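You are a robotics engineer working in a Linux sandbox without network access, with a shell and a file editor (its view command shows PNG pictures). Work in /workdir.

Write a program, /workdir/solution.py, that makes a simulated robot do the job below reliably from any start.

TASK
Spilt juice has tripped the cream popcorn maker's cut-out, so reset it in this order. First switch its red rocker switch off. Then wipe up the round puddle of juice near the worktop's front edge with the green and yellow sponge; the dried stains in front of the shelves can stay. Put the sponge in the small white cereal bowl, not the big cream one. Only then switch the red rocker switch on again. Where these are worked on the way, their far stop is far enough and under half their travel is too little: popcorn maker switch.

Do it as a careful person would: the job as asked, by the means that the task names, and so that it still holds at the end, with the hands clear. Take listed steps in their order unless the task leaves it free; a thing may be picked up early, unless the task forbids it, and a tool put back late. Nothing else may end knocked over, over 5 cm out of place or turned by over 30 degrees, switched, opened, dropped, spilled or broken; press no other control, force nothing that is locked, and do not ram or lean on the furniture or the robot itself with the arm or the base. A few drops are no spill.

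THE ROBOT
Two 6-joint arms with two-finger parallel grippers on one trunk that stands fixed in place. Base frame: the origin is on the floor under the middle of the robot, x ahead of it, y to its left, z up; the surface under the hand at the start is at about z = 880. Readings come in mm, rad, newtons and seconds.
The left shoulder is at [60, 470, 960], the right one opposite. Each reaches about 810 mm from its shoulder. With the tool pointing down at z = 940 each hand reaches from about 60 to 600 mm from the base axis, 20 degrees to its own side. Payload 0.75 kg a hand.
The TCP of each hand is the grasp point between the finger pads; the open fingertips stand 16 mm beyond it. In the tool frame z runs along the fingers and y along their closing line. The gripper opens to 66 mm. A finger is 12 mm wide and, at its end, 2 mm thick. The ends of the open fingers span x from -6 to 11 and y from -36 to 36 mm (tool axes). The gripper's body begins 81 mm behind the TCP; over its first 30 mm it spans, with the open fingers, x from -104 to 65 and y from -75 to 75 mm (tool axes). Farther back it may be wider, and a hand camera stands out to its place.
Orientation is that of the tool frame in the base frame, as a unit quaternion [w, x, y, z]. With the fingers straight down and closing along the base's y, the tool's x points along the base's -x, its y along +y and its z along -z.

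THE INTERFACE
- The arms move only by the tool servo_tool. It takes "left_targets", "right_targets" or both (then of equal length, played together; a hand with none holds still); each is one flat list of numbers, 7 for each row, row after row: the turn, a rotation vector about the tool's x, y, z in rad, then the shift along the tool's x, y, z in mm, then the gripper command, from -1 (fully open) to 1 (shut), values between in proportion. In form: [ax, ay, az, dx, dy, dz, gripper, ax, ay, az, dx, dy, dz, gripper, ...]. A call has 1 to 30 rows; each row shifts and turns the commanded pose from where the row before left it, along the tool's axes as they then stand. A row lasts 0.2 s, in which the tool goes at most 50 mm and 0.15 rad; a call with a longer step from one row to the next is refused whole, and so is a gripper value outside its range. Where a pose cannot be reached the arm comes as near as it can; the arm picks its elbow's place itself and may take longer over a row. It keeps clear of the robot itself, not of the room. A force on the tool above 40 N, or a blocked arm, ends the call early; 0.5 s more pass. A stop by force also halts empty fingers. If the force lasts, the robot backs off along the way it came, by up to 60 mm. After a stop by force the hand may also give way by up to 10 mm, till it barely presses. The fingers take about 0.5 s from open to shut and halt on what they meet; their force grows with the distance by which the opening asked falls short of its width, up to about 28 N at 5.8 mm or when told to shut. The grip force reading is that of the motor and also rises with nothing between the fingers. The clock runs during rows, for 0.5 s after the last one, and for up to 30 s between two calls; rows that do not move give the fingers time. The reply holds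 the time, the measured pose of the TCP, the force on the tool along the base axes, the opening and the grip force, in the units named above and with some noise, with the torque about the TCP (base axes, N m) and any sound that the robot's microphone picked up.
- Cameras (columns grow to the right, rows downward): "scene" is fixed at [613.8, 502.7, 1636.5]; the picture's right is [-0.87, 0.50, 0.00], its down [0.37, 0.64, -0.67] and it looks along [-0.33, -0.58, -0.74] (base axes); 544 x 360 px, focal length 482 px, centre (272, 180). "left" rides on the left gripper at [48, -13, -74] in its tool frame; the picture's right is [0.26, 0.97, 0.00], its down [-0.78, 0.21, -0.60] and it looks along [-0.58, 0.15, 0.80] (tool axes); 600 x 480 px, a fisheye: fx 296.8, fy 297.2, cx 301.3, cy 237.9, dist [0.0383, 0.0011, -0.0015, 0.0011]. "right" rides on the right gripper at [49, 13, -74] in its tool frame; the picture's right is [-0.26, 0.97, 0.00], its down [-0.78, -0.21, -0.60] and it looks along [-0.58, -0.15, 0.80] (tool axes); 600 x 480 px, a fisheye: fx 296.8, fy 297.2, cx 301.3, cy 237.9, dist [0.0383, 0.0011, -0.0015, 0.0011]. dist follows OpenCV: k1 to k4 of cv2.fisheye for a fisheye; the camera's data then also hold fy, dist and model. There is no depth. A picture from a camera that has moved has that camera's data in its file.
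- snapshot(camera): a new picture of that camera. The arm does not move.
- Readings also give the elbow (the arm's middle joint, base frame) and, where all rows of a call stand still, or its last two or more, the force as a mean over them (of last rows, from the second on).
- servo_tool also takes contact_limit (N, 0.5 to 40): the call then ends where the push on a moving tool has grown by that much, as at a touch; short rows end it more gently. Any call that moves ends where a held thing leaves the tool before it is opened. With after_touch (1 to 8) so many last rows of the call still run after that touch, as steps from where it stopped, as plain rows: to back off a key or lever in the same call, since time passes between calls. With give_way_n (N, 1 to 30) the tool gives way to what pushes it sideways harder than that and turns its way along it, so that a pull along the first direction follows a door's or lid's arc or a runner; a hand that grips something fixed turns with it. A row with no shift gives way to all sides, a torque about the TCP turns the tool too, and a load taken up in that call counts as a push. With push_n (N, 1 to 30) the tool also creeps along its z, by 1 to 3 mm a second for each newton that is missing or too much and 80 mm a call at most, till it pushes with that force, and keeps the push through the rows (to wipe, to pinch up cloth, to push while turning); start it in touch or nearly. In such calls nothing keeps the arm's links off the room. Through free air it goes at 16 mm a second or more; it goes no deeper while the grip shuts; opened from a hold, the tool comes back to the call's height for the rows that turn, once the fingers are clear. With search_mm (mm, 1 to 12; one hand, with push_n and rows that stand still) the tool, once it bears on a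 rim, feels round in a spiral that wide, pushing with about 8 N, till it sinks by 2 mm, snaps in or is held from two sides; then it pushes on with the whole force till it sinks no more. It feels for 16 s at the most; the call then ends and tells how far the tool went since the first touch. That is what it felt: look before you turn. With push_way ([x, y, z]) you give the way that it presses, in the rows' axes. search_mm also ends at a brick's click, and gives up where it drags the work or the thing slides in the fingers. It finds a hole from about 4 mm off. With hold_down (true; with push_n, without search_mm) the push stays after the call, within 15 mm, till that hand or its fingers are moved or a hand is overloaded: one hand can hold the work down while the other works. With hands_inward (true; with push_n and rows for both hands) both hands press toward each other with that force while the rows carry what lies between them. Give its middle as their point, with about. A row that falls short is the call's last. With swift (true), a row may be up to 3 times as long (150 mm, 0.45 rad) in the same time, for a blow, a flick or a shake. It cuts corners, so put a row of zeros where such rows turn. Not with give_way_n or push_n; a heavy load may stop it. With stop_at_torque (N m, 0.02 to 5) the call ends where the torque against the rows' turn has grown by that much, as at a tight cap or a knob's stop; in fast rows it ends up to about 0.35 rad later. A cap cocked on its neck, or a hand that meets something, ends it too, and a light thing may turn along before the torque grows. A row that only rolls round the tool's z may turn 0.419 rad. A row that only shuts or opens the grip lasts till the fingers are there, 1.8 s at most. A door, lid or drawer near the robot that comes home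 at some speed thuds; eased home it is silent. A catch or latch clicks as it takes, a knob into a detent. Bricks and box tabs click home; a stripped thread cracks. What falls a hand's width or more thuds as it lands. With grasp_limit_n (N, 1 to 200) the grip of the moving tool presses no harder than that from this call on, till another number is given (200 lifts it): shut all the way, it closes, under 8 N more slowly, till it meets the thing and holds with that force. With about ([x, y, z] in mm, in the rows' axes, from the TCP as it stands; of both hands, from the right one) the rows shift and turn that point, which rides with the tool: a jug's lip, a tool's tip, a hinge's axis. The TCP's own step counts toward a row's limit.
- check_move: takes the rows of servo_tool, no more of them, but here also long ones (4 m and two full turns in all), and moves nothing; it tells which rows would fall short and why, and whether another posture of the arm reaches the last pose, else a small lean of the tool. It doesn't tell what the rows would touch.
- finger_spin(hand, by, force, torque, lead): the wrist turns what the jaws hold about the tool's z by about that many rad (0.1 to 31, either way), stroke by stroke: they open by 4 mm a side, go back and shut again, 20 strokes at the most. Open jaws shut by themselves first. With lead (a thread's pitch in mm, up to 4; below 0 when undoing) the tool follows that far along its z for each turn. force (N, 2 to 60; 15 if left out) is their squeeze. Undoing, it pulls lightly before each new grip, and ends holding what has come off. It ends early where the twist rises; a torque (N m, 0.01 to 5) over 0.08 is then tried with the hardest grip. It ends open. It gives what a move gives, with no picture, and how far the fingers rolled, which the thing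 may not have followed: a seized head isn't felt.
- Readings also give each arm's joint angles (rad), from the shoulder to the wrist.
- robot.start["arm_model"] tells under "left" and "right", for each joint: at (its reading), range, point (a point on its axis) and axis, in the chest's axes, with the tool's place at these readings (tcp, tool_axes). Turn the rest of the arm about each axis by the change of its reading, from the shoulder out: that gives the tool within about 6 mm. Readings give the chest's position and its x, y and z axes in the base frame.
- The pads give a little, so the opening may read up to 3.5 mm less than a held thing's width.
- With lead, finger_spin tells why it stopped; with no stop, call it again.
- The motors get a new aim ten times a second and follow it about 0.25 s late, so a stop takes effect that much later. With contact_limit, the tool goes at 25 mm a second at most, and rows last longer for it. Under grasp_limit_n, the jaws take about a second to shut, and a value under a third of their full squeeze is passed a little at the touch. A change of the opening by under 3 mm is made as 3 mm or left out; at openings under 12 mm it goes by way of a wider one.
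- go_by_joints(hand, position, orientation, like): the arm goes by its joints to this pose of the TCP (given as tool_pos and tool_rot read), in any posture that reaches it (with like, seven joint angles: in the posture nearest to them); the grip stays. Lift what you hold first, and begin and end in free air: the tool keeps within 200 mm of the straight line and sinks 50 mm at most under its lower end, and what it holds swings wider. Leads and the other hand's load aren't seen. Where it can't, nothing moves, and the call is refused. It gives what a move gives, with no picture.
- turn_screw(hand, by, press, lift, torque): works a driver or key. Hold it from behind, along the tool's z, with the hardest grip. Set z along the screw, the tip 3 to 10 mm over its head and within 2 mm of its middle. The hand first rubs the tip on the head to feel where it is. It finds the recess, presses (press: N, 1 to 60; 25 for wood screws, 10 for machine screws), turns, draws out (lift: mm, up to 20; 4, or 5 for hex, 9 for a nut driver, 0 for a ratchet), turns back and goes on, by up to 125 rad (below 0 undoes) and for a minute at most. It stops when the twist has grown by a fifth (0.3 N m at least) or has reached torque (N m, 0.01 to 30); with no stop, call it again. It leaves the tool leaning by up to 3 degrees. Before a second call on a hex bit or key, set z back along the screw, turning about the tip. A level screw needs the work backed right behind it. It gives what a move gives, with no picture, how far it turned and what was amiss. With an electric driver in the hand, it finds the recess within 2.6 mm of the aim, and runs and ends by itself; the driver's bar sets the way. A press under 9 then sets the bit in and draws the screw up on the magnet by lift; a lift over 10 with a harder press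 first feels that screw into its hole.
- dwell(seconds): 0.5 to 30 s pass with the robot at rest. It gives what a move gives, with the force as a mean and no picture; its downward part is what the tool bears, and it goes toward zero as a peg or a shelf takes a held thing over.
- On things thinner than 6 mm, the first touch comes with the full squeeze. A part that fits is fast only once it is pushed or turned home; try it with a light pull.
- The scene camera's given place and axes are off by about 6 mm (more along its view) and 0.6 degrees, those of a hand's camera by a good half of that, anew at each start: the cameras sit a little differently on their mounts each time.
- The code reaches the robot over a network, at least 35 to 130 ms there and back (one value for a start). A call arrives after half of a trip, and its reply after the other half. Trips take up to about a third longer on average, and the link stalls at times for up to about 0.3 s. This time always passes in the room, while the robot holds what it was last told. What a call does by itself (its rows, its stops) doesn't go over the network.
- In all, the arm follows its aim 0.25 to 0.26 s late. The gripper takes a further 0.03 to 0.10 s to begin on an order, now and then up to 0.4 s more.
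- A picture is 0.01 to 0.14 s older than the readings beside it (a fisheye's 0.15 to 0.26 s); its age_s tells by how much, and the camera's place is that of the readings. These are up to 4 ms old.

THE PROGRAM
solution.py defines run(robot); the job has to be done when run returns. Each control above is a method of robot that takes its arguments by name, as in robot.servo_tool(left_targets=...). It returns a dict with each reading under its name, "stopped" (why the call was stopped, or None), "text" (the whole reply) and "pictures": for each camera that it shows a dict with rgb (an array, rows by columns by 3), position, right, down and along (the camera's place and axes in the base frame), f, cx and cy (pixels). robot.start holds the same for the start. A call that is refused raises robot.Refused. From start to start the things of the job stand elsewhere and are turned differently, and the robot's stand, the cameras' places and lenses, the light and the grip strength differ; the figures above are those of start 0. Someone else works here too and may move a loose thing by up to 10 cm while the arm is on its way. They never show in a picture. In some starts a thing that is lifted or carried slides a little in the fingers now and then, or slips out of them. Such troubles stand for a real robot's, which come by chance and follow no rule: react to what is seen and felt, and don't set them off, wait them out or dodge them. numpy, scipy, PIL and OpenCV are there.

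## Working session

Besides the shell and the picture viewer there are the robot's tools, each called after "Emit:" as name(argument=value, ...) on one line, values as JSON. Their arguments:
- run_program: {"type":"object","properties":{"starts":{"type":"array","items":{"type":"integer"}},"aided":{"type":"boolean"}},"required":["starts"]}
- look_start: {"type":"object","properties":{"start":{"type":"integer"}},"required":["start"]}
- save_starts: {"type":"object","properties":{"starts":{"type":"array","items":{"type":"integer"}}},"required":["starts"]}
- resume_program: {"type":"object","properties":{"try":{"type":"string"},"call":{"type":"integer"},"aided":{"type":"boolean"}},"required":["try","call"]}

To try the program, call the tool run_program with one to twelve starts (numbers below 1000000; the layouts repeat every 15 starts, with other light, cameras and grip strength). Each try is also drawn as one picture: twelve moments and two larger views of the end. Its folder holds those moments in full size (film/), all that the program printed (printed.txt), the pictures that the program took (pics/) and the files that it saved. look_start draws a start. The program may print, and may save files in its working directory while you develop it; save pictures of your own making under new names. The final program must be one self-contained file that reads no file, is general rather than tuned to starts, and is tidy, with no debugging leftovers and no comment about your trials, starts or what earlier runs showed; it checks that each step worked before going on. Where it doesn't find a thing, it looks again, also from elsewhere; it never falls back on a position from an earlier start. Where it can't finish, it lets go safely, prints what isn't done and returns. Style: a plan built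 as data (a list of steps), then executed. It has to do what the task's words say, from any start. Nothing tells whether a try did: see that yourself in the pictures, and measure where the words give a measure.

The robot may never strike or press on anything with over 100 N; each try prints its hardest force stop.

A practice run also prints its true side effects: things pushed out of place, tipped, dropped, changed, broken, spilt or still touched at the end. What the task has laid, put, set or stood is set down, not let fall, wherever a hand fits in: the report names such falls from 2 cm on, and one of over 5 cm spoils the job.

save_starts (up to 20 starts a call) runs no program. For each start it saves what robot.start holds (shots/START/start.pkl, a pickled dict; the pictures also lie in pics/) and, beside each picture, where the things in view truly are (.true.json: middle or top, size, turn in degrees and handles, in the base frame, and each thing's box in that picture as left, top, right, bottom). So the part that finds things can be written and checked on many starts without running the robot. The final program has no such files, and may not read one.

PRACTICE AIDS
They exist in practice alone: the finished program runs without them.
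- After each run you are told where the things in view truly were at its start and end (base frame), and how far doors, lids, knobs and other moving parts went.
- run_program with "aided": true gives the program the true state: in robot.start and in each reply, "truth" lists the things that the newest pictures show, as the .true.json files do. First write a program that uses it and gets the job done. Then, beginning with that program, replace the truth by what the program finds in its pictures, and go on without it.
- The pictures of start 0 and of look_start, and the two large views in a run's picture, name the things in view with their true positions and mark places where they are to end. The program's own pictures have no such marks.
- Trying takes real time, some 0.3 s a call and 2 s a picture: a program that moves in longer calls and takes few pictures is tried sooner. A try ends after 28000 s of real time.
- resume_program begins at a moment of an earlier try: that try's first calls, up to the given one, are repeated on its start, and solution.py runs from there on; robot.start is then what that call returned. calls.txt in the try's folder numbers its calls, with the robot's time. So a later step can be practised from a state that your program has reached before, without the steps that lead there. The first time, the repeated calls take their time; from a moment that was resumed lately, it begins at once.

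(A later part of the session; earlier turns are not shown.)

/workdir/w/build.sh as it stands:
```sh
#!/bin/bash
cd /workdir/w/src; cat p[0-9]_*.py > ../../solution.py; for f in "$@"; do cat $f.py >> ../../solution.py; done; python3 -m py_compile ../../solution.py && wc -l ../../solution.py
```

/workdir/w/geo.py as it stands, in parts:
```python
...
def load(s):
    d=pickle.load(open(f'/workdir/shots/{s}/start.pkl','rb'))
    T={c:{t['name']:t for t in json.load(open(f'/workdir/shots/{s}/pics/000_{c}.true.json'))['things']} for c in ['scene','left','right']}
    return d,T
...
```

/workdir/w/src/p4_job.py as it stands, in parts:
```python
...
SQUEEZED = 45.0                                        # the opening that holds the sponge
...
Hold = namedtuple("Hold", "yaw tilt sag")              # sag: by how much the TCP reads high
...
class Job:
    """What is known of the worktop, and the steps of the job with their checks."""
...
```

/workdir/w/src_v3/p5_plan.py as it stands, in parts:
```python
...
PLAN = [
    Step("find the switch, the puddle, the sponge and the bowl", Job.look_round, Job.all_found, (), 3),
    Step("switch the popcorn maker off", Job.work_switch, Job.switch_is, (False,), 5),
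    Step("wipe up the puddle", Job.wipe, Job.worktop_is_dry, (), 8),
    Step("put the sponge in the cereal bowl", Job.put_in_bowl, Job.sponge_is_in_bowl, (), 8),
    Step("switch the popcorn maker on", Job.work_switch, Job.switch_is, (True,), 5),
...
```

Emit:
run_program(starts=[1012,66,69,1005,1013,1014,1016,1019], aided=true)

```text
start 1012: the program ran to its end; ended at 284 s after 196 calls; force stops 0; side effects: none; picture: runs/032_start1012/film.png
truly, at the start (base frame, mm): popcorn maker switch middle [622.0, -60.0, 932.0], turned to 12.0 degrees (shut -12.0, open 12.0); sponge middle [351.0, -141.0, 896.0]; cereal bowl middle [596.0, 129.0, 914.0], turned -15.0 degrees; dispenser lid middle [520.0, -370.0, 1259.0], turned -105.0 degrees; cereal dispenser middle [530.0, -373.0, 1060.0], turned -105.0 degrees; jar lid middle [600.0, 370.0, 972.0], turned -80.0 degrees
truly, at the end (base frame, mm): popcorn maker switch middle [625.0, -55.0, 932.0], turned to 12.0 degrees (shut -12.0, open 12.0); sponge middle [599.0, 130.0, 921.0]; cereal bowl middle [596.0, 129.0, 914.0], turned -15.0 degrees; dispenser knob middle [468.0, -356.0, 1031.0], turned to -0.0 degrees (shut 0.0, open 360.0); dispenser lid middle [520.0, -370.0, 1259.0], turned -105.0 degrees; cereal dispenser middle [530.0, -373.0, 1060.0], turned -105.0 degrees; jar lid middle [600.0, 370.0, 972.0], turned -80.0 degrees; popping corn jar middle [600.0, 370.0, 927.0], turned -80.0 degrees
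truly, parts that move: popcorn maker switch turns from -12 (shut) to 12 (open) degrees: 12 at the start, -12 to 12 on the way, 12 at the end; dispenser knob turns from 0 (shut) to 360 (open) degrees: -0 at the start, -0 to -0 on the way, -0 at the end; dial turns from 0 (shut) to 355 (open) degrees: 0 at the start, 0 to 0 on the way, 0 at the end; top right pantry counter drawer slides from 0 (shut) to 705 (open) mm: 0 at the start, 0 to 0 on the way, 0 at the end

start 66: the program ran to its end; ended at 244 s after 169 calls; force stops 0; side effects: none; picture: runs/032_start66/film.png
truly, at the start (base frame, mm): popcorn maker switch middle [622.0, -160.0, 932.0], turned to 12.0 degrees (shut -12.0, open 12.0); sponge middle [504.0, -210.0, 896.0]; cereal bowl middle [382.0, 69.0, 914.0], turned 1.0 degrees; dispenser knob middle [468.0, -456.0, 1031.0], turned to -0.0 degrees (shut 0.0, open 360.0); cereal dispenser middle [530.0, -473.0, 1060.0], turned -105.0 degrees; jar lid middle [600.0, 270.0, 972.0], turned -80.0 degrees; popcorn maker hood middle [700.0, -119.0, 1117.0], turned -180.0 degrees; popping corn jar middle [600.0, 270.0, 927.0], turned -80.0 degrees; popcorn maker middle [698.0, -160.0, 971.0], turned -180.0 degrees
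truly, at the end (base frame, mm): popcorn maker switch middle [627.0, -157.0, 932.0], turned to 12.0 degrees (shut -12.0, open 12.0); sponge middle [383.0, 69.0, 921.0]; cereal bowl middle [382.0, 69.0, 914.0], turned 1.0 degrees; dispenser knob middle [468.0, -456.0, 1031.0], turned to -0.0 degrees (shut 0.0, open 360.0); jar lid middle [600.0, 270.0, 972.0], turned -80.0 degrees; dispenser lid middle [520.0, -470.0, 1259.0], turned -105.0 degrees; cereal dispenser middle [530.0, -473.0, 1060.0], turned -105.0 degrees; popping corn jar middle [600.0, 270.0, 927.0], turned -80.0 degrees; popcorn maker hood middle [707.0, -118.0, 1117.0], turned 179.0 degrees
truly, parts that move: popcorn maker switch turns from -12 (shut) to 12 (open) degrees: 12 at the start, -12 to 12 on the way, 12 at the end; dispenser knob turns from 0 (shut) to 360 (open) degrees: -0 at the start, -0 to -0 on the way, -0 at the end; dial turns from 0 (shut) to 355 (open) degrees: 0 at the start, 0 to 0 on the way, 0 at the end

start 69: the program ran to its end; ended at 268 s after 186 calls; force stops 0; side effects: none; picture: runs/032_start69/film.png
truly, at the start (base frame, mm): popcorn maker switch middle [622.0, -110.0, 932.0], turned to 12.0 degrees (shut -12.0, open 12.0); sponge middle [408.0, -222.0, 896.0]; cereal bowl middle [597.0, 91.0, 914.0], turned 20.0 degrees; dispenser knob middle [468.0, -406.0, 1031.0], turned to -0.0 degrees (shut 0.0, open 360.0); dispenser lid middle [520.0, -420.0, 1259.0], turned -105.0 degrees; cereal dispenser middle [530.0, -423.0, 1060.0], turned -105.0 degrees; popcorn maker hood middle [700.0, -69.0, 1117.0], turned 180.0 degrees; jar lid middle [600.0, 320.0, 972.0], turned -80.0 degrees; popcorn maker middle [698.0, -110.0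, 971.0], turned 180.0 degrees; popping corn jar middle [600.0, 320.0, 927.0], turned -80.0 degrees
truly, at the end (base frame, mm): popcorn maker switch middle [625.0, -107.0, 932.0], turned to 12.0 degrees (shut -12.0, open 12.0); sponge middle [596.0, 90.0, 921.0]; cereal bowl middle [597.0, 91.0, 914.0], turned 20.0 degrees; dispenser knob middle [468.0, -406.0, 1031.0], turned to -0.0 degrees (shut 0.0, open 360.0); dispenser lid middle [520.0, -420.0, 1259.0], turned -105.0 degrees; jar lid middle [600.0, 320.0, 972.0], turned -80.0 degrees; cereal dispenser middle [530.0, -423.0, 1060.0], turned -105.0 degrees; popping corn jar middle [600.0, 320.0, 927.0], turned -80.0 degrees; popcorn maker hood middle [704.0, -68.0, 1117.0], turned 179.0 degrees
truly, parts that move: popcorn maker switch turns from -12 (shut) to 12 (open) degrees: 12 at the start, -12 to 12 on the way, 12 at the end; dispenser knob turns from 0 (shut) to 360 (open) degrees: -0 at the start, -0 to -0 on the way, -0 at the end; dial turns from 0 (shut) to 355 (open) degrees: 0 at the start, 0 to 0 on the way, 0 at the end; top right pantry counter drawer slides from 0 (shut) to 705 (open) mm: 0 at the start, 0 to 0 on the way, 0 at the end

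start 1005: the program ran to its end; ended at 244 s after 172 calls; force stops 0; side effects: none; picture: runs/032_start1005/film.png
truly, at the start (base frame, mm): popcorn maker switch middle [572.0, -110.0, 932.0], turned to 12.0 degrees (shut -12.0, open 12.0); sponge middle [431.0, -191.0, 896.0]; cereal bowl middle [465.0, 167.0, 914.0], turned -119.0 degrees; dispenser knob middle [418.0, -406.0, 1031.0], turned to -0.0 degrees (shut 0.0, open 360.0); cereal dispenser middle [480.0, -423.0, 1060.0], turned -105.0 degrees; popcorn maker hood middle [650.0, -69.0, 1117.0], turned -180.0 degrees; jar lid middle [550.0, 320.0, 972.0], turned -80.0 degrees; popping corn jar middle [550.0, 320.0, 927.0], turned -80.0 degrees; popcorn maker middle [648.0, -110.0, 971.0], turned -180.0 degrees
truly, at the end (base frame, mm): popcorn maker switch middle [574.0, -106.0, 932.0], turned to 12.0 degrees (shut -12.0, open 12.0); sponge middle [464.0, 168.0, 921.0]; cereal bowl middle [465.0, 167.0, 914.0], turned -118.0 degrees; dispenser knob middle [418.0, -406.0, 1031.0], turned to -0.0 degrees (shut 0.0, open 360.0); cereal dispenser middle [480.0, -423.0, 1060.0], turned -105.0 degrees; jar lid middle [550.0, 320.0, 972.0], turned -80.0 degrees; popping corn jar middle [550.0, 320.0, 927.0], turned -80.0 degrees; popcorn maker hood middle [654.0, -68.0, 1117.0], turned 178.0 degrees; popcorn maker middle [651.0, -109.0, 971.0], turned 178.0 degrees
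truly, parts that move: popcorn maker switch turns from -12 (shut) to 12 (open) degrees: 12 at the start, -12 to 12 on the way, 12 at the end; dispenser knob turns from 0 (shut) to 360 (open) degrees: -0 at the start, -0 to -0 on the way, -0 at the end; dial turns from 0 (shut) to 355 (open) degrees: 0 at the start, 0 to 0 on the way, 0 at the end

start 1013: the program ran to its end; ended at 259 s after 178 calls; force stops 0; side effects: none; picture: runs/032_start1013/film.png
truly, at the start (base frame, mm): popcorn maker switch middle [622.0, -60.0, 932.0], turned to 12.0 degrees (shut -12.0, open 12.0); sponge middle [381.0, -172.0, 896.0]; cereal bowl middle [635.0, 167.0, 914.0], turned -109.0 degrees; dispenser knob middle [468.0, -356.0, 1031.0], turned to -0.0 degrees (shut 0.0, open 360.0); dispenser lid middle [520.0, -370.0, 1259.0], turned -105.0 degrees; cereal dispenser middle [530.0, -373.0, 1060.0], turned -105.0 degrees; jar lid middle [600.0, 370.0, 972.0], turned -80.0 degrees
truly, at the end (base frame, mm): popcorn maker switch middle [625.0, -55.0, 932.0], turned to 12.0 degrees (shut -12.0, open 12.0); sponge middle [636.0, 167.0, 921.0]; cereal bowl middle [635.0, 167.0, 914.0], turned -109.0 degrees; dispenser knob middle [468.0, -356.0, 1031.0], turned to -0.0 degrees (shut 0.0, open 360.0); dispenser lid middle [520.0, -370.0, 1259.0], turned -105.0 degrees; cereal dispenser middle [530.0, -373.0, 1060.0], turned -105.0 degrees; jar lid middle [600.0, 370.0, 972.0], turned -80.0 degrees; popping corn jar middle [600.0, 370.0, 927.0], turned -80.0 degrees
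truly, parts that move: popcorn maker switch turns from -12 (shut) to 12 (open) degrees: 12 at the start, -12 to 12 on the way, 12 at the end; dispenser knob turns from 0 (shut) to 360 (open) degrees: -0 at the start, -0 to -0 on the way, -0 at the end; dial turns from 0 (shut) to 355 (open) degrees: 0 at the start, 0 to 0 on the way, 0 at the end; top right pantry counter drawer slides from 0 (shut) to 705 (open) mm: 0 at the start, 0 to 0 on the way, 0 at the end

start 1014: the program ran to its end; ended at 263 s after 187 calls; force stops 0; side effects: none; picture: runs/032_start1014/film.png
truly, at the start (base frame, mm): popcorn maker switch middle [622.0, -110.0, 932.0], turned to 12.0 degrees (shut -12.0, open 12.0); sponge middle [408.0, -222.0, 896.0]; cereal bowl middle [597.0, 91.0, 914.0], turned 20.0 degrees; dispenser knob middle [468.0, -406.0, 1031.0], turned to -0.0 degrees (shut 0.0, open 360.0); cereal dispenser middle [530.0, -423.0, 1060.0], turned -105.0 degrees; popcorn maker hood middle [700.0, -69.0, 1117.0], turned -180.0 degrees; jar lid middle [600.0, 320.0, 972.0], turned -80.0 degrees; popping corn jar middle [600.0, 320.0, 927.0], turned -80.0 degrees; popcorn maker middle [698.0, -110.0, 971.0], turned -180.0 degrees
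truly, at the end (base frame, mm): popcorn maker switch middle [625.0, -107.0, 932.0], turned to 12.0 degrees (shut -12.0, open 12.0); sponge middle [601.0, 89.0, 921.0]; cereal bowl middle [597.0, 91.0, 914.0], turned 20.0 degrees; dispenser knob middle [468.0, -406.0, 1031.0], turned to -0.0 degrees (shut 0.0, open 360.0); jar lid middle [600.0, 320.0, 972.0], turned -80.0 degrees; cereal dispenser middle [530.0, -423.0, 1060.0], turned -105.0 degrees; popping corn jar middle [600.0, 320.0, 927.0], turned -80.0 degrees; popcorn maker hood middle [705.0, -68.0, 1117.0], turned 179.0 degrees
truly, parts that move: popcorn maker switch turns from -12 (shut) to 12 (open) degrees: 12 at the start, -12 to 12 on the way, 12 at the end; dispenser knob turns from 0 (shut) to 360 (open) degrees: -0 at the start, -0 to -0 on the way, -0 at the end; dial turns from 0 (shut) to 355 (open) degrees: 0 at the start, 0 to 0 on the way, 0 at the end; top right pantry counter drawer slides from 0 (shut) to 705 (open) mm: 0 at the start, 0 to 0 on the way, 0 at the end

start 1016: the program ran to its end; ended at 299 s after 207 calls; force stops 0; side effects: none; picture: runs/032_start1016/film.png
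truly, at the start (base frame, mm): popcorn maker switch middle [572.0, -60.0, 932.0], turned to 12.0 degrees (shut -12.0, open 12.0); sponge middle [384.0, -108.0, 896.0]; cereal bowl middle [346.0, 246.0, 914.0], turned 123.0 degrees; dispenser knob middle [418.0, -356.0, 1031.0], turned to -0.0 degrees (shut 0.0, open 360.0); dispenser lid middle [470.0, -370.0, 1259.0], turned -105.0 degrees; cereal dispenser middle [480.0, -373.0, 1060.0], turned -105.0 degrees; popcorn maker hood middle [650.0, -19.0, 1117.0], turned -180.0 degrees; jar lid middle [550.0, 370.0, 972.0], turned -80.0 degrees; popping corn jar middle [550.0, 370.0, 927.0], turned -80.0 degrees; popcorn maker middle [648.0, -60.0, 971.0], turned -180.0 degrees
truly, at the end (base frame, mm): popcorn maker switch middle [572.0, -60.0, 932.0], turned to 12.0 degrees (shut -12.0, open 12.0); sponge middle [343.0, 248.0, 921.0]; cereal bowl middle [346.0, 246.0, 914.0], turned 123.0 degrees; dispenser knob middle [418.0, -356.0, 1031.0], turned to -0.0 degrees (shut 0.0, open 360.0); dispenser lid middle [470.0, -370.0, 1259.0], turned -105.0 degrees; cereal dispenser middle [480.0, -373.0, 1060.0], turned -105.0 degrees; jar lid middle [550.0, 370.0, 972.0], turned -80.0 degrees; popping corn jar middle [550.0, 370.0, 927.0], turned -80.0 degrees; popcorn maker hood middle [651.0, -19.0, 1117.0], turned -180.0 degrees; popcorn maker middle [649.0, -60.0, 971.0], turned -180.0 degrees
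truly, parts that move: popcorn maker switch turns from -12 (shut) to 12 (open) degrees: 12 at the start, -12 to 12 on the way, 12 at the end; dispenser knob turns from 0 (shut) to 360 (open) degrees: -0 at the start, -0 to -0 on the way, -0 at the end; top right pantry counter drawer slides from 0 (shut) to 705 (open) mm: 0 at the start, 0 to 0 on the way, 0 at the end; dial turns from 0 (shut) to 355 (open) degrees: 0 at the start, 0 to 0 on the way, 0 at the end; second right pantry counter drawer slides from 0 (shut) to 705 (open) mm: 0 at the start, 0 to 0 on the way, 0 at the end

start 1019: the program ran to its end; ended at 254 s after 183 calls; force stops 0; side effects: none; picture: runs/032_start1019/film.png
truly, at the start (base frame, mm): popcorn maker switch middle [572.0, -160.0, 932.0], turned to 12.0 degrees (shut -12.0, open 12.0); sponge middle [274.0, -213.0, 896.0]; cereal bowl middle [468.0, 124.0, 914.0], turned -110.0 degrees; dispenser knob middle [418.0, -456.0, 1031.0], turned to -0.0 degrees (shut 0.0, open 360.0); dispenser lid middle [470.0, -470.0, 1259.0], turned -105.0 degrees; cereal dispenser middle [480.0, -473.0, 1060.0], turned -105.0 degrees; jar lid middle [550.0, 270.0, 972.0], turned -80.0 degrees; popcorn maker hood middle [650.0, -119.0, 1117.0], turned -180.0 degrees; popping corn jar middle [550.0, 270.0, 927.0], turned -80.0 degrees; popcorn maker middle [648.0, -160.0, 971.0], turned -180.0 degrees
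truly, at the end (base frame, mm): popcorn maker switch middle [575.0, -161.0, 932.0], turned to 12.0 degrees (shut -12.0, open 12.0); sponge middle [467.0, 124.0, 921.0]; cereal bowl middle [468.0, 124.0, 914.0], turned -110.0 degrees; dispenser knob middle [418.0, -456.0, 1031.0], turned to -0.0 degrees (shut 0.0, open 360.0); jar lid middle [550.0, 270.0, 972.0], turned -80.0 degrees; dispenser lid middle [470.0, -470.0, 1259.0], turned -105.0 degrees; cereal dispenser middle [480.0, -473.0, 1060.0], turned -105.0 degrees; popping corn jar middle [550.0, 270.0, 927.0], turned -80.0 degrees; popcorn maker hood middle [653.0, -120.0, 1117.0], turned -180.0 degrees; popcorn maker middle [651.0, -160.0, 971.0], turned -180.0 degrees
truly, parts that move: popcorn maker switch turns from -12 (shut) to 12 (open) degrees: 12 at the start, -12 to 12 on the way, 12 at the end; dispenser knob turns from 0 (shut) to 360 (open) degrees: -0 at the start, -0 to -0 on the way, -0 at the end; dial turns from 0 (shut) to 355 (open) degrees: 0 at the start, 0 to 0 on the way, 0 at the end
```

```bash
cd /workdir/w; python3 - <<'E'
import pickle,numpy as np
d=pickle.load(open('/workdir/runs/030_start1012/v045.pkl','rb'))
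open('src/x_desc.py','w').write(f'''
_init = Job.__init__
def _init2(self, robot):
    _init(self, robot); a = self.left
    a.opening = SQUEEZED; a.hold = Hold(*{[float(x) for x in d['hold']]}); a.lean = np.array({d['lean'].tolist()}); a.mount_error = np.array({d['mount'].tolist()})
    self.switch = dict(pivot=np.array([627., -60, 931]), yaw=0.0); self.bowl = np.array([591.7, 119.3, 949]); self.puddle = dict(middle=np.array([420., 20, 880]), radius=36)
    self.sponge = dict(top=np.array([390., -60, 912])); self.scene_error = np.array([0., 0, 0])
Job.__init__ = _init2
del PLAN[:3]
''')
E
./build.sh dev x_desc; for r in ../runs/032_*; do echo -n "$(basename $r): "; grep -cE "bowl_near None" $r/log.txt; done | tr '\n' ' '; sed -n '/lower_into_bowl/,/RELEASED/p' ../runs/032_start1016/log.txt | sed -E 's/ +/ /g; s/F \[[^]]*\] //' | cut -c1-100 | head -30
```

```text
1367 ../../solution.py
032_start1005: 0 032_start1012: 0 032_start1013: 0 032_start1014: 0 032_start1016: 0 032_start1019: 0 032_start66: 0 032_start69: 5  > lower_into_bowl 213s left
 v052 hand find_bowl_near [344.9 243.2 949.5] | true [346.0, 246.0, 914.0] 
 v052 scene find_bowl_near [342. 245. 948.9] | true [346.0, 246.0, 914.0] 
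 mv 217 l 9 [348.9 239.7 998.3] gap 45.1 3.7 
 v054 hand find_bowl_near [345.4 242.8 949.6] | true [346.0, 246.0, 914.0] 
 v054 scene find_bowl_near [344.8 243.6 949.1] | true [346.0, 246.0, 914.0] 
 mv 222 l 9 [348.3 239.7 977.6] gap 45.1 4.2 
 v056 hand find_bowl_near [343.4 243.5 949.7] | true [346.0, 246.0, 914.0] 
 v056 scene find_bowl_near [345.3 243. 949.1] | true [346.0, 246.0, 914.0] 
 > set_down 223s left [343.4 243.5 903. ]
 mv 226 l 7 [346.9 241.1 962.4] gap 45.1 3.7 
 mv 228 l 8 [347.3 240.8 949.7] gap 45.1 3.7 
 RELEASE level 903.0 tcp [347.2 240.9 949.5] sag 3.5 [349.0, 246.0, 925.0] 943.0
 > let_go 229s left 903.0
 mv 230 l 3 [347.1 240.7 948.3] gap 65.9 0.1 {'grasp_limit_n': 9.0} 
 mv 233 l 8 [345.2 242.5 970.5] gap 65.9 0.1 
 mv 236 l 8 [346.8 241.4 989.7] gap 65.9 0.2 
 RELEASED [343.0, 248.0, 921.0] 942.0
```

Emit:
resume_program(try="030_start1012", call=131, aided=true)

```text
start 1012: the program ran to its end; ended at 275 s after 63 calls; force stops 0; side effects: none; picture: runs/033_start1012/film.png
truly, at the start (base frame, mm): popcorn maker switch middle [622.0, -60.0, 932.0], turned to 12.0 degrees (shut -12.0, open 12.0); sponge middle [351.0, -141.0, 896.0]; cereal bowl middle [596.0, 129.0, 914.0], turned -15.0 degrees; dispenser lid middle [520.0, -370.0, 1259.0], turned -105.0 degrees; cereal dispenser middle [530.0, -373.0, 1060.0], turned -105.0 degrees; jar lid middle [600.0, 370.0, 972.0], turned -80.0 degrees
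truly, at the end (base frame, mm): popcorn maker switch middle [625.0, -55.0, 932.0], turned to 12.0 degrees (shut -12.0, open 12.0); sponge middle [550.0, 147.0, 921.0]; cereal bowl middle [549.0, 149.0, 914.0], turned -15.0 degrees; dispenser knob middle [468.0, -356.0, 1031.0], turned to -0.0 degrees (shut 0.0, open 360.0); dispenser lid middle [520.0, -370.0, 1259.0], turned -105.0 degrees; cereal dispenser middle [530.0, -373.0, 1060.0], turned -105.0 degrees; jar lid middle [600.0, 370.0, 972.0], turned -80.0 degrees; popping corn jar middle [600.0, 370.0, 927.0], turned -80.0 degrees
truly, parts that move: popcorn maker switch turns from -12 (shut) to 12 (open) degrees: 12 at the start, -12 to 12 on the way, 12 at the end; dispenser knob turns from 0 (shut) to 360 (open) degrees: -0 at the start, -0 to -0 on the way, -0 at the end; dial turns from 0 (shut) to 355 (open) degrees: 0 at the start, 0 to 0 on the way, 0 at the end; top right pantry counter drawer slides from 0 (shut) to 705 (open) mm: 0 at the start, 0 to 0 on the way, 0 at the end; second right pantry counter drawer slides from 0 (shut) to 705 (open) mm: 0 at the start, 0 to 0 on the way, 0 at the end
```

```bash
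cd /workdir/w && cat build.sh && wc -l src/*.py && cat src/p1_view.py
```

```text
#!/bin/bash
cd /workdir/w/src; cat p[0-9]_*.py > ../../solution.py; for f in "$@"; do cat $f.py >> ../../solution.py; done; python3 -m py_compile ../../solution.py && wc -l ../../solution.py
   67 src/dev.py
  145 src/p1_view.py
  377 src/p2_find.py
  180 src/p3_arm.py
  544 src/p4_job.py
   45 src/p5_plan.py
    9 src/x_desc.py
   40 src/x_fault.py
  121 src/x_grip.py
   58 src/x_grip2.py
   34 src/x_id.py
   19 src/x_look.py
   57 src/x_press.py
 1696 total
import itertools
from collections import namedtuple

import cv2
import numpy as np
from scipy.optimize import least_squares
from scipy.spatial.transform import Rotation

UP = np.array([0.0, 0.0, 1.0])
LEVEL = 1 - UP                                         # keeps a vector's level part


def turn(rotvec):
    return Rotation.from_rotvec(rotvec).as_matrix()


def unit(v):
    return v / np.linalg.norm(v, axis=-1, keepdims=True)


def heading(yaw):
    return np.array([np.cos(yaw), np.sin(yaw), 0.0])


def distances(points, place):
    """Distances as seen from above."""
    return np.linalg.norm(points[..., :2] - place[:2], axis=-1)


class View:
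    """One picture, with its camera's lens and place.

    The camera's place is already set right for `lean`; it may still be turned about `hinge` by some `doubt` radians.
    """

    def __init__(self, picture):
        self.raw = picture["rgb"].astype(np.float32)
        self.pos = np.array(picture["position"], float)
        axes = np.array([picture["right"], picture["down"], picture["along"]], float).T
        self.axes = Rotation.from_matrix(axes).as_matrix()
        self.focal = np.array([picture["f"], picture.get("fy", picture["f"])])
        self.centre = np.array([picture["cx"], picture["cy"]])
        self.dist = picture["dist"] if picture.get("model") == "fisheye" else None
        self.hinge, self.lean, self.doubt = self.pos, np.eye(3), 0.003
        self.rgb = self._balanced()
        self.grey = self.rgb.mean(axis=2)

    def _balanced(self):
        """Scales the colours so that the grey worktop reads about (1, 1, 1)."""
        pixels = cv2.blur(self.raw, (5, 5))[::4, ::4].reshape(-1, 3)
        level = pixels.mean(axis=1)
        plain = (level > 0.5 * np.percentile(level, 85)) & (np.ptp(pixels, axis=1) < 0.3 * level)
        return self.raw / np.median(pixels[plain] if plain.any() else pixels + 1, axis=0)

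    def ride_on(self, tcp, lean):
        """Marks the camera as a hand's, whose attitude is read with this lean."""
        self.hinge, self.lean, self.doubt = tcp, lean, 0.06
        self.pos, self.axes = tcp + (self.pos - tcp) @ lean, lean.T @ self.axes

    def _stretch(self, angle):
        return 1 + sum(k * angle ** (2 * i + 2) for i, k in enumerate(self.dist))

    def project(self, points):
        q = (np.asarray(points, float) - self.pos) @ self.axes
        if self.dist is None:
            return q[..., :2] / np.maximum(q[..., 2:], 1e-3) * self.focal + self.centre
        radius = np.maximum(np.linalg.norm(q[..., :2], axis=-1, keepdims=True), 1e-9)
        angle = np.arctan2(radius, q[..., 2:])
        return q[..., :2] / radius * angle * self._stretch(angle) * self.focal + self.centre

    def rays(self, pixels):
        xy = (np.asarray(pixels, float) - self.centre) / self.focal
        radius = np.maximum(np.linalg.norm(xy, axis=-1, keepdims=True), 1e-9)
        angle = np.arctan(radius)
        if self.dist is not None:
            for _ in range(10):
                angle = radius / self._stretch(angle)
        return np.concatenate([xy / radius * np.sin(angle), np.cos(angle)], axis=-1) @ self.axes.T

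    def on_level(self, pixels, z):
        """Where the pixels' rays meet the level plane at height z."""
        rays = self.rays(pixels)
        return self.pos + rays * (z - self.pos[2]) / np.minimum(rays[..., 2:], -1e-3)

    def sample(self, image, pixels):
        """The image's values at these pixels; NaN outside the picture."""
        flat = np.clip(pixels, -1e4, 1e4).astype(np.float32).reshape(-1, pixels.shape[-2], 2)
        values = cv2.remap(image.astype(np.float32), flat, None, cv2.INTER_LINEAR,
                           borderMode=cv2.BORDER_CONSTANT, borderValue=(np.nan,) * 4)
        return values.reshape(pixels.shape[:-1] + image.shape[2:])


def fit_outline(view, parts, start, spread, reaches, spots=None):
    """Fits a model's outlines, and the camera's lean, to the edges in the picture.

    Each part is (image, least step, outline): the image falls off across that outline,
    and outline(parameters, eye) gives points on it and, beside each, a point a little
    outside. `spots` is (pixels, points(parameters, eye)) for marks already found.
    Returns the parameters, the lean (the turn that takes the camera's true attitude
    to the one read) and the share of each outline that lies on an edge.
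    """
    start, spread = np.r_[start, 0.0, 0.0], np.r_[spread, view.doubt, view.doubt]

    def pixels_of(model, p):
        lean = turn([p[-2], p[-1], 0])
        points = np.array(model(p[:-2], view.hinge + (view.pos - view.hinge) @ lean))
        return view.project(view.hinge + (points - view.hinge) @ lean.T)

    def misfits(p):
        return [((pixels_of(outline, p)[0] - edges) * normals).sum(axis=1) for outline, edges, normals in found]

    def cost(p):
        off = np.nan_to_num(np.concatenate([[0.0], *misfits(p)])) / slack
        marks = 2 * (pixels_of(spots[1], p) - spots[0]).ravel() if spots else []
        return np.r_[0.5 * np.sign(off) * np.sqrt(np.log1p(off ** 2)), marks, (p - start) / spread]

    best = start
    for reach in reaches:
        found, slack = [], max(0.7, reach / 3)
        for image, least_step, outline in parts if reach else []:
            pixels, beside = pixels_of(outline, best)
            normals = edge_normals(pixels, beside - pixels)
            found.append((outline, nearest_edges(view, image, pixels, normals, reach, least_step), normals))
        best = least_squares(cost, best, x_scale=spread, max_nfev=25).x
    shares = [float(np.mean(np.abs(misfit) < 1.5)) for misfit in misfits(best)]
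    return best[:-2], view.lean @ turn([best[-2], best[-1], 0]), shares


def nearest_edges(view, image, pixels, normals, reach, least_step):
    """Where the image falls off most within `reach` along each normal; NaN where it doesn't."""
    offsets = np.arange(-reach - 1.5, reach + 1.6, 0.25)
    profile = view.sample(image, pixels[:, None] + normals[:, None] * offsets[:, None])
    fall, offsets = np.nan_to_num(profile[:, :-12] - profile[:, 12:]), offsets[6:-6]
    top, peak = fall.max(axis=1), offsets[fall.argmax(axis=1)]
    weight = np.maximum(fall - 0.6 * top[:, None], 1e-9) * (np.abs(offsets - peak[:, None]) < 2.5)
    shift = np.where(top > least_step, weight @ offsets / weight.sum(axis=1), np.nan)
    return pixels + normals * shift[:, None]


def edge_normals(pixels, outward):
    """Unit normals of a chain of pixels, on the side that `outward` points to."""
    ahead, behind = np.roll(pixels, -1, axis=0) - pixels, pixels - np.roll(pixels, 1, axis=0)
    nearer = np.linalg.norm(ahead, axis=1) < np.linalg.norm(behind, axis=1)
    normals = unit(np.where(nearer[:, None], ahead, behind)[:, ::-1] * [1, -1] + 1e-9)
    return normals * np.sign((normals * outward).sum(axis=1, keepdims=True))
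```

```bash
cd /workdir/w && cat src/p2_find.py
```

```text
# --------------------------------------------------------------------------- the things

WORKTOP = 880.0
AREA = np.array([[160.0, -460.0], [800.0, 460.0]])     # the part of the worktop within the arms' reach
CELL = 2.0                                             # grain of the top-down maps

SPONGE = np.array([90.0, 60.0, 32.0])
SPONGE_CORNER, SCOURER = 6.0, 8.0
BOWL_RADIUS, BOWL_HEIGHT = 75.0, 68.0
RING_GRID = CELL * np.mgrid[-48:49, -48:49]            # a patch of map that holds the bowl
RING_RADII = np.hypot(*RING_GRID) + 1e-6
TIP_NEAR, TIP_FAR, TIP_END = 9.3, -0.4, 16.0           # a fingertip's corners (tool x) and end (tool z)
OPENING = 66.0
SWITCH_HEIGHT = 51.0
ROCKER_TILT, MARK = np.radians(12), 7.5                # tilt at either stop; the O's and I's distance from the middle
ROCKER = np.array([27.7, 17.9, 7.0])                   # length, width, and its face's distance from the pivot
BEZEL = np.array([34.8, 24.6, 8.0, 3.2])               # length, width, depth, and its face's distance from the pivot


def top_down(view, image, z):
    """The image as a map of the level plane at height z; NaN where it shows nothing."""
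    x, y = np.meshgrid(*[np.arange(lo, hi, CELL) for lo, hi in AREA.T], indexing="ij")
    points = np.stack([x, y, np.full_like(x, z)], axis=-1)
    values = view.sample(image, view.project(points))
    rays = unit(points - view.pos)
    values[(rays @ view.axes[:, 2] < 0.45) | (rays[..., 2] > -0.12)] = np.nan
    return values, points


def robot_mask(view):
    """Black parts of the picture: the fingers, the arms and the lens's rim."""
    smooth = cv2.GaussianBlur(view.rgb, (0, 0), 1.5)
    black = (smooth.max(axis=2) < 0.36) & (np.ptp(smooth, axis=2) < 0.05 + 0.2 * smooth.mean(axis=2))
    black = cv2.morphologyEx(black.astype(np.uint8), cv2.MORPH_OPEN, np.ones((5, 5)))
    return cv2.dilate(black, np.ones((7, 7))) > 0


def unhidden(view, image):
    return np.where(robot_mask(view), np.nan, image)


def greenness(view):
    red, green, blue = cv2.split(cv2.GaussianBlur(view.rgb, (0, 0), 0.6))
    return np.clip((green - np.maximum(red, blue)) / (green + 0.08) / 0.25, 0, 1)


def yellowness(view):
    red, green, blue = cv2.split(cv2.GaussianBlur(view.rgb, (0, 0), 0.6))
    yellow = np.clip(((green - blue) / (green + 0.08) - 0.15) / 0.3, 0, 1)
    return yellow * np.clip((0.17 - np.abs(np.log((red + 0.02) / (green + 0.02)) - 0.05)) / 0.06 + 1, 0, 1)


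def fingertip_outline(camera_side):
    """The open fingertips' outline in the tool frame, as the hand's camera sees it."""
    points, beside = [], []
    for side in (-1, 1):
        upper, lower = (0.39, 0.18) if side == camera_side else (0.31, 0.22)
        near, far = (np.array([x, side * OPENING / 2, TIP_END]) for x in (TIP_NEAR, TIP_FAR))
        for start, along, out in ((near, [16 * upper, 0, -16], [1, 0, 0]), (near, far - near, [0, 0, 1]),
                                  (far, [-16 * lower, 0, -16], [-1, 0, 0])):
            edge = start + np.outer(np.linspace(0.15, 0.85, 10), along)
            points.append(edge)
            beside.append(edge + 0.5 * np.array(out))
    return np.concatenate(points), np.concatenate(beside)


def find_fingertips(view, tcp, attitude):
    """How far (tool axes) the open fingertips appear from where the readings put them, or None."""
    points, beside = fingertip_outline(np.sign((view.pos - tcp) @ attitude[:, 1]))

    def outline(shift, eye=None):
        return tcp + (points + shift) @ attitude.T, tcp + (beside + shift) @ attitude.T

    dark = -np.clip(cv2.GaussianBlur(view.rgb.max(axis=2), (0, 0), 0.6), 0.15, 1.0)
    pixels, outer = (view.project(p) for p in outline(np.zeros(3)))
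    normals = edge_normals(pixels, outer - pixels)
    shifts = np.array(list(itertools.product(np.arange(-12, 12.1, 1.5), repeat=3)))
    tries = view.project(outline(shifts[:, None])[0])
    contrast = view.sample(dark, tries - 3 * normals) - view.sample(dark, tries + 3 * normals)
    start = shifts[np.clip(np.nan_to_num(contrast), -0.4, 0.4).mean(axis=1).argmax()]
    shift, _, (share,) = fit_outline(view, [(dark, 0.1, outline)], start, [5, 5, 5], (5, 3, 2))
    return shift if share > 0.7 else None


def rounded_rectangle(length, width, radius, count=96):
    """Points round a rectangle with round corners, and their outward normals."""
    half = np.array([length, width]) / 2 - radius
    corners = half * np.array([[1, 1], [-1, 1], [-1, -1], [1, -1], [1, 1]])
    angles = [np.linspace(i, i + 1, 9) * np.pi / 2 for i in range(4)] + [np.array([2 * np.pi])]
    chain = np.concatenate([c + radius * np.c_[np.cos(a), np.sin(a)] for c, a in zip(corners, angles)])
    run = np.r_[0, np.cumsum(np.linalg.norm(np.diff(chain, axis=0), axis=1))]
    at = np.linspace(0, run[-1], count, endpoint=False)
    points = np.c_[np.interp(at, run, chain[:, 0]), np.interp(at, run, chain[:, 1])]
    normals = unit(points - np.clip(points, -half, half))
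    return np.c_[points, np.zeros(count)], np.c_[normals, np.zeros(count)]


def slab_outline(eye, rim, normals, face, axes, depth):
    """The outline of a slab with this face (its z points out of the face), as seen from `eye`."""
    points, outward = face + rim @ axes.T, normals @ axes.T
    side_seen = ((eye - points) * outward).sum(axis=1) > 0
    points = points - np.outer(side_seen * depth, axes[:, 2])
    return points, points + 0.5 * np.where(side_seen[:, None], -axes[:, 2], outward)


def patches(mask, grain):
    """The connected parts of a map, rid of gaps and specks of under `grain` cells."""
    disc = cv2.getStructuringElement(cv2.MORPH_ELLIPSE, (grain, grain))
    mask = cv2.morphologyEx(cv2.morphologyEx(mask.astype(np.uint8), cv2.MORPH_CLOSE, disc), cv2.MORPH_OPEN, disc)
    count, labels = cv2.connectedComponents(mask)
    return [labels == label for label in range(1, count)]


def peak(score):
    return np.unravel_index(score.argmax(), score.shape)


def widened(mask, mm):
    return cv2.distanceTransform((~mask).astype(np.uint8), cv2.DIST_L2, 3) <= mm / CELL


def spot_sponge(view):
    """About where the sponge is, however it lies: a solid patch of its size that is green, or green and yellow; or None."""
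    (green, points), (yellow, _) = (top_down(view, unhidden(view, colour(view)), WORKTOP + SPONGE[2])
                                    for colour in (greenness, yellowness))
    green, coloured = green > 0.45, green + yellow > 0.4
    found = []
    for patch in patches(coloured, 5):
        patch &= widened(patch & green, 60)
        if not 2000 < patch.sum() * CELL ** 2 < 14000 or (patch & green).sum() * CELL ** 2 < 120:
            continue
        hull = cv2.contourArea(cv2.convexHull(np.argwhere(patch).astype(np.int32)))
        if (patch & coloured).sum() > 0.8 * hull:
            found.append(points[patch])
    return max(found, key=len).mean(axis=0) if found else None


def match_sponge(view, colour, near):
    """The place and turn at which a sponge's top fits this colour best, within a hand's length of `near`."""
    values, points = top_down(view, unhidden(view, 2 * colour - 1), WORKTOP + SPONGE[2])
    values = np.nan_to_num(values)
    u, v = np.meshgrid(*[np.arange(-34, 35) * CELL] * 2, indexing="ij")
    best = (-np.inf, None, None)
    for yaw in np.radians(np.arange(0, 180, 6)):
        out = np.maximum(np.abs(u * np.cos(yaw) + v * np.sin(yaw)) - SPONGE[0] / 2,
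                         np.abs(v * np.cos(yaw) - u * np.sin(yaw)) - SPONGE[1] / 2)
        inner, ring = (out < 0).astype(np.float32), ((out > 0) & (out < 12)).astype(np.float32)
        score = (cv2.filter2D(values, -1, inner) - 1.5 * cv2.filter2D(np.maximum(values, 0), -1, ring)) / inner.sum()
        score[distances(points, near) > 130] = -np.inf
        at = peak(score)
        best = max(best, (score[at], points[at], yaw), key=lambda b: b[0])
    return best


def fit_sponge(view, top, yaw, green_up, reach):
    """Fits the outline of the sponge's upper layer, from this guess on."""
    rim, normals = rounded_rectangle(SPONGE[0], SPONGE[1], SPONGE_CORNER)
    red, green, blue = cv2.split(cv2.GaussianBlur(view.rgb, (0, 0), 0.7))
    tint, depth = (green - red, SCOURER) if green_up else (red - blue, SPONGE[2] - SCOURER)

    def outline(p, eye=view.pos):
        return slab_outline(eye, rim, normals, p[:3], turn(p[3] * UP), depth)

    tint = unhidden(view, tint)
    p, lean, (share,) = fit_outline(view, [(tint, 0.05, outline)], [*top, yaw], [30, 30, 4, 0.3], (reach, reach, reach / 2, 4, 4, 2, 2))
    in_sight = np.isfinite(view.sample(tint, view.project(outline(p)[0]))).mean()
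    return {"top": p[:3], "yaw": p[3], "green_up": green_up, "lean": lean, "share": share, "in_sight": in_sight}


def find_sponge(view, near):
    """The sponge lying flat near that place, either side up: its top's middle, its yaw and the camera's lean; or None."""
    for green_up, colour in ((True, greenness), (False, yellowness)):
        score, top, yaw = match_sponge(view, colour(view), near)
        if score > 0.25:
            found = fit_sponge(view, top, yaw, green_up, np.clip(3000 / np.linalg.norm(top - view.pos), 5, 30))
            if found["share"] > max(0.55, 0.87 * found["in_sight"]):
                return found
    return None


def follow_sponge(view, last):
    """The sponge as `find_sponge` gives it, when it was seen just before and the fingers may hide or dent it."""
    found = fit_sponge(view, last["top"], last["yaw"], last["green_up"], 16)
    return found if found["share"] > 0.6 else find_sponge(view, last["top"])


def sponge_colour(view):
    return np.maximum(greenness(view), yellowness(view))


def juice_map(view):
    """A top-down map of the worktop: 1 where it is juice-coloured, 0 where not, NaN where hidden or burnt out."""
    red, green, blue = cv2.split(cv2.GaussianBlur(view.rgb, (0, 0), 0.8) + 0.02)
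    warm, pale = np.log(red / green), np.log(green / blue)
    juice = (warm > 0.1) & (pale > 0.13) & (pale > 0.5 * warm) & (pale < 2.8 * warm) & (red > 0.5)
    burnt_out = cv2.GaussianBlur(view.raw[..., 0], (0, 0), 1.5) > 250
    return top_down(view, unhidden(view, np.where(burnt_out & ~juice, np.nan, juice)), WORKTOP)


def find_puddle(view):
    """The fullest round, even, bright patch of juice colour on the bare worktop, or None."""
    juice, points = juice_map(view)
    colours, _ = top_down(view, cv2.GaussianBlur(view.rgb, (0, 0), 1.0), WORKTOP)
    bare = (np.ptp(colours, axis=2) < 0.2 * colours.mean(axis=2)) & (colours.mean(axis=2) > 0.45)
    found = []
    for patch in patches(juice > 0.5, 7):
        ring = widened(patch, 18) & ~widened(patch, 6)
        spots, red = points[patch], colours[patch][:, 0]
        area = len(spots) * CELL ** 2
        if not 1200 < area < 8000 or np.nanmedian(red) < 0.85 or np.nanstd(red) > 0.1 * np.nanmean(red):
            continue
        radius = np.linalg.norm(spots - spots.mean(axis=0), axis=1).max()
        roundness = area / (np.pi * radius ** 2)
        if roundness > 0.5 and bare[ring].mean() > 0.6:
            found.append({"middle": spots.mean(axis=0), "radius": radius, "score": area * roundness})
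    return max(found, key=lambda f: f["score"], default=None)


def whiteness(view):
    smooth = cv2.GaussianBlur(view.rgb, (0, 0), 1.5)
    colourless = np.ptp(smooth, axis=2) < 0.14 * smooth.mean(axis=2)
    burnt_out = cv2.GaussianBlur(view.raw, (0, 0), 1.5).min(axis=2) > 244
    return np.maximum(np.clip((smooth.mean(axis=2) - 0.9) / 0.3, 0, 1) * colourless, burnt_out)


def colourless(view):
    """The grey picture, NaN where it shows the robot or something coloured."""
    coloured = (np.ptp(view.rgb, axis=2) > 0.3 * view.grey + 0.05) | (greenness(view) > 0.3)
    return unhidden(view, np.where(coloured, np.nan, view.grey))


def fit_rim(view, guess, least_step):
    """Fits the bowl's rim from this guess on: its middle, the share of it on an edge and the share in sight."""
    grey, circle = colourless(view), np.array([heading(a) for a in np.linspace(0, 2 * np.pi, 90, endpoint=False)])

    def outline(p, eye=None):
        return p[:3] + p[3] * circle, p[:3] + (p[3] + 0.5) * circle

    reach = np.clip(2500 / np.linalg.norm(guess - view.pos), 3, 16)
    p, _, (share,) = fit_outline(view, [(grey, least_step, outline)], [*guess, BOWL_RADIUS], [30, 30, 3, 1],
                                 (reach, reach / 2, 2, 2))
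    in_sight = np.isfinite(view.sample(grey, view.project(outline(p)[0]))).mean()
    return p[:3], share * (abs(p[3] - BOWL_RADIUS) < 7), in_sight


def rim_maps(view):
    """Top-down maps at the rim's height: how well a ring of its size falls off outward, and stands out, round each place."""
    plan, points = top_down(view, cv2.GaussianBlur(colourless(view), (3, 3), 0.7), WORKTOP + BOWL_HEIGHT)
    slope = np.nan_to_num(np.gradient(cv2.GaussianBlur(plan, (5, 5), 1.0)))
    slope = slope / (np.linalg.norm(slope, axis=0) + 0.02)
    ring = np.exp(-0.5 * ((RING_RADII - BOWL_RADIUS) / 3) ** 2)
    edge = -1.5 * sum(cv2.filter2D(part, -1, ring * way / RING_RADII) for part, way in zip(slope, RING_GRID)) / ring.sum()
    total, seen = (cv2.GaussianBlur(layer, (0, 0), 3) for layer in (np.nan_to_num(plan), 1.0 * np.isfinite(plan)))
    brighter = np.nan_to_num(np.clip(plan - total / (seen + 1e-6), -0.15, 0.15))
    rings = [np.exp(-0.5 * ((RING_RADII - BOWL_RADIUS - more) / 1.5) ** 2) for more in (-8, -5, -2, 1, 4)]
    return edge, np.max([cv2.filter2D(brighter, -1, ring / ring.sum()) for ring in rings], axis=0), points


def find_bowl(view, posts):
    """The middle of the small white bowl's rim, clear of these posts (x, y, top, radius); or None."""
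    edge, _, points = rim_maps(view)
    white, _ = top_down(view, unhidden(view, whiteness(view) - 0.4), WORKTOP + BOWL_HEIGHT)
    inner = 1.0 * (RING_RADII < BOWL_RADIUS - 5)
    score = edge + cv2.filter2D(np.nan_to_num(white), -1, inner / inner.sum())
    for post in posts:
        score[distances(points, post) < post[3] + BOWL_RADIUS / 2] = -np.inf
    for _ in range(3):
        at = peak(score)
        rim, share, _ = fit_rim(view, points[at], 0.04)
        if share > 0.7 and share + edge[at] > 1.27:
            return rim
        score[distances(points, points[at]) < BOWL_RADIUS] = -np.inf
    return None


def find_bowl_near(view, place):
    """Near that place, from well above, past the hand and the sponge: the middle of the bowl's rim, or None."""
    if view.pos[2] < WORKTOP + BOWL_HEIGHT + 55:
        return None
    *scores, points = rim_maps(view)
    guesses = [points[peak(np.where(distances(points, place) < 135, score, -np.inf))] for score in scores]
    rim, share, in_sight = max((fit_rim(view, guess, 0.1) for guess in guesses), key=lambda fit: fit[1])
    return rim if share > max(0.24, 0.6 * in_sight) else None


def rocker_axes(yaw, tilt):
    """Up along the rocker's face, across it and out of it; the switch is pressed along `yaw`."""
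    return turn(yaw * UP) @ turn([0, tilt, 0]) @ np.array([[0, 0, -1], [0, 1, 0], [1, 0, 0]], float)


def red_patches(view):
    """Rocker-sized red patches at about the switch's height, the likeliest first: (place, contour)."""
    red, green, blue = cv2.split(cv2.GaussianBlur(view.rgb, (0, 0), 0.7))
    ratio = np.where(view.raw[..., 0] > 250, 1.35, 1.8)
    mask = ((red > ratio * green) & (red > 1.8 * blue) & (red > 0.25)).astype(np.uint8)
    found = []
    for contour in cv2.findContours(cv2.morphologyEx(mask, cv2.MORPH_CLOSE, np.ones((3, 3))),
                                    cv2.RETR_EXTERNAL, cv2.CHAIN_APPROX_NONE)[0]:
        rays = view.rays(contour[:, 0])
        ray = unit(rays.mean(axis=0))
        width = np.ptp(rays @ unit(np.cross(ray, UP)))
        if len(contour) < 12 or width < 1e-3:
            continue
        distance = 1.15 * ROCKER[1] / width
        if ray[2] < -0.45:
            by_size, distance = distance, (WORKTOP + SWITCH_HEIGHT - view.pos[2]) / ray[2]
            misfit = abs(np.log(by_size / distance)) / 0.5
        else:
            misfit = abs(view.pos[2] + ray[2] * distance - WORKTOP - SWITCH_HEIGHT) / (15 + 0.15 * distance)
        place = view.pos + ray * distance
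        if misfit < 1 and np.all(place[:2] > AREA[0]) and np.all(place[:2] < AREA[1]):
            found.append((misfit, place, contour))
    return [(place, contour) for _, place, contour in sorted(found, key=lambda f: f[0])]


def rough_switch(view):
    """From afar, by a hand's camera: about where the rocker is, or None."""
    patches = [] if view.dist is None else red_patches(view)
    if not patches:
        return None
    x, y, _ = patches[0][0]
    return {"pivot": np.array([x + ROCKER[2], y, WORKTOP + SWITCH_HEIGHT]), "yaw": 0.0}


def rocker_marks(view, contour):
    """The pixels of the white O (below) and I (above) on a red patch, or None."""
    face = cv2.fillConvexPoly(np.zeros(view.grey.shape, np.uint8), cv2.convexHull(contour), 1)
    face = cv2.erode(face, np.ones((3, 3))) > 0
    blue = cv2.GaussianBlur(view.rgb[..., 2], (0, 0), 0.6)
    if face.sum() < 60:
        return None
    dull, bright = np.percentile(blue[face], [40, 98])
    count, _, stats, middles = cv2.connectedComponentsWithStats((face & (blue > 0.6 * dull + 0.4 * bright)).astype(np.uint8))
    compact = [i for i in range(1, count) if stats[i, 2] < 2.0 * stats[i, 3] and stats[i, 4] > 0.01 * face.sum()]
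    marks = middles[sorted(compact, key=lambda i: -stats[i, 4])[:2]]
    return marks[np.argsort(view.rays(marks)[:, 2])] if len(marks) == 2 else None


def beyond_upper_mark(contour, marks):
    """How much red shows beyond the I, in O-to-I distances. Seen from above it is more when the I end sticks out."""
    span = marks[1] - marks[0]
    along, across = ((contour[:, 0] - marks[1]) @ np.array([span, [-span[1], span[0]]]).T / (span @ span)).T
    return along[np.abs(across) < 0.15].max(initial=0)


def find_switch(view, yaw=0.0):
    """From close by: the rocker's pivot, the yaw along which it is pressed and, from above, whether it is on; or None."""
    red, green, _ = cv2.split(cv2.GaussianBlur(view.rgb, (0, 0), 0.5))
    bezel_rim, rocker_rim = rounded_rectangle(*BEZEL[:2], 3.0, 48), rounded_rectangle(*ROCKER[:2], 1.5, 48)

    def bezel(p, eye):
        axes = rocker_axes(p[3], 0)
        return slab_outline(eye, *bezel_rim, p[:3] + axes @ [1.0, 0, BEZEL[3]], axes, BEZEL[2])

    def rocker(p, eye):
        axes = rocker_axes(p[3], p[4])
        depth = ROCKER[2] - BEZEL[3] - rocker_rim[0][:, 0] * np.tan(p[4])
        return slab_outline(eye, *rocker_rim, p[:3] + ROCKER[2] * axes[:, 2], axes, depth)

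    def marks(p, eye):
        return p[:3] + np.array([[-MARK, 0, ROCKER[2]], [MARK, 0, ROCKER[2]]]) @ rocker_axes(p[3], p[4]).T

    for place, contour in red_patches(view):
        pixels = rocker_marks(view, contour)
        if pixels is None:
            continue
        fits = []
        for tilt in (-ROCKER_TILT, ROCKER_TILT):
            start = [*(place + ROCKER[2] * heading(yaw))[:2], WORKTOP + SWITCH_HEIGHT, yaw, tilt]
            fits.append(fit_outline(view, [(-red, 0.12, bezel), (red - green, 0.12, rocker)], start,
                                    [30, 30, 2, 0.25, 0.15], (0, 5, 3, 2, 2), (pixels, marks)))
        p, lean, shares = max(fits, key=lambda f: sum(f[2]))
        if min(shares) > 0.55:
            return {"pivot": p[:3], "yaw": p[3], "lean": lean, "on": beyond_upper_mark(contour, pixels) < 0.69}
    return None
```

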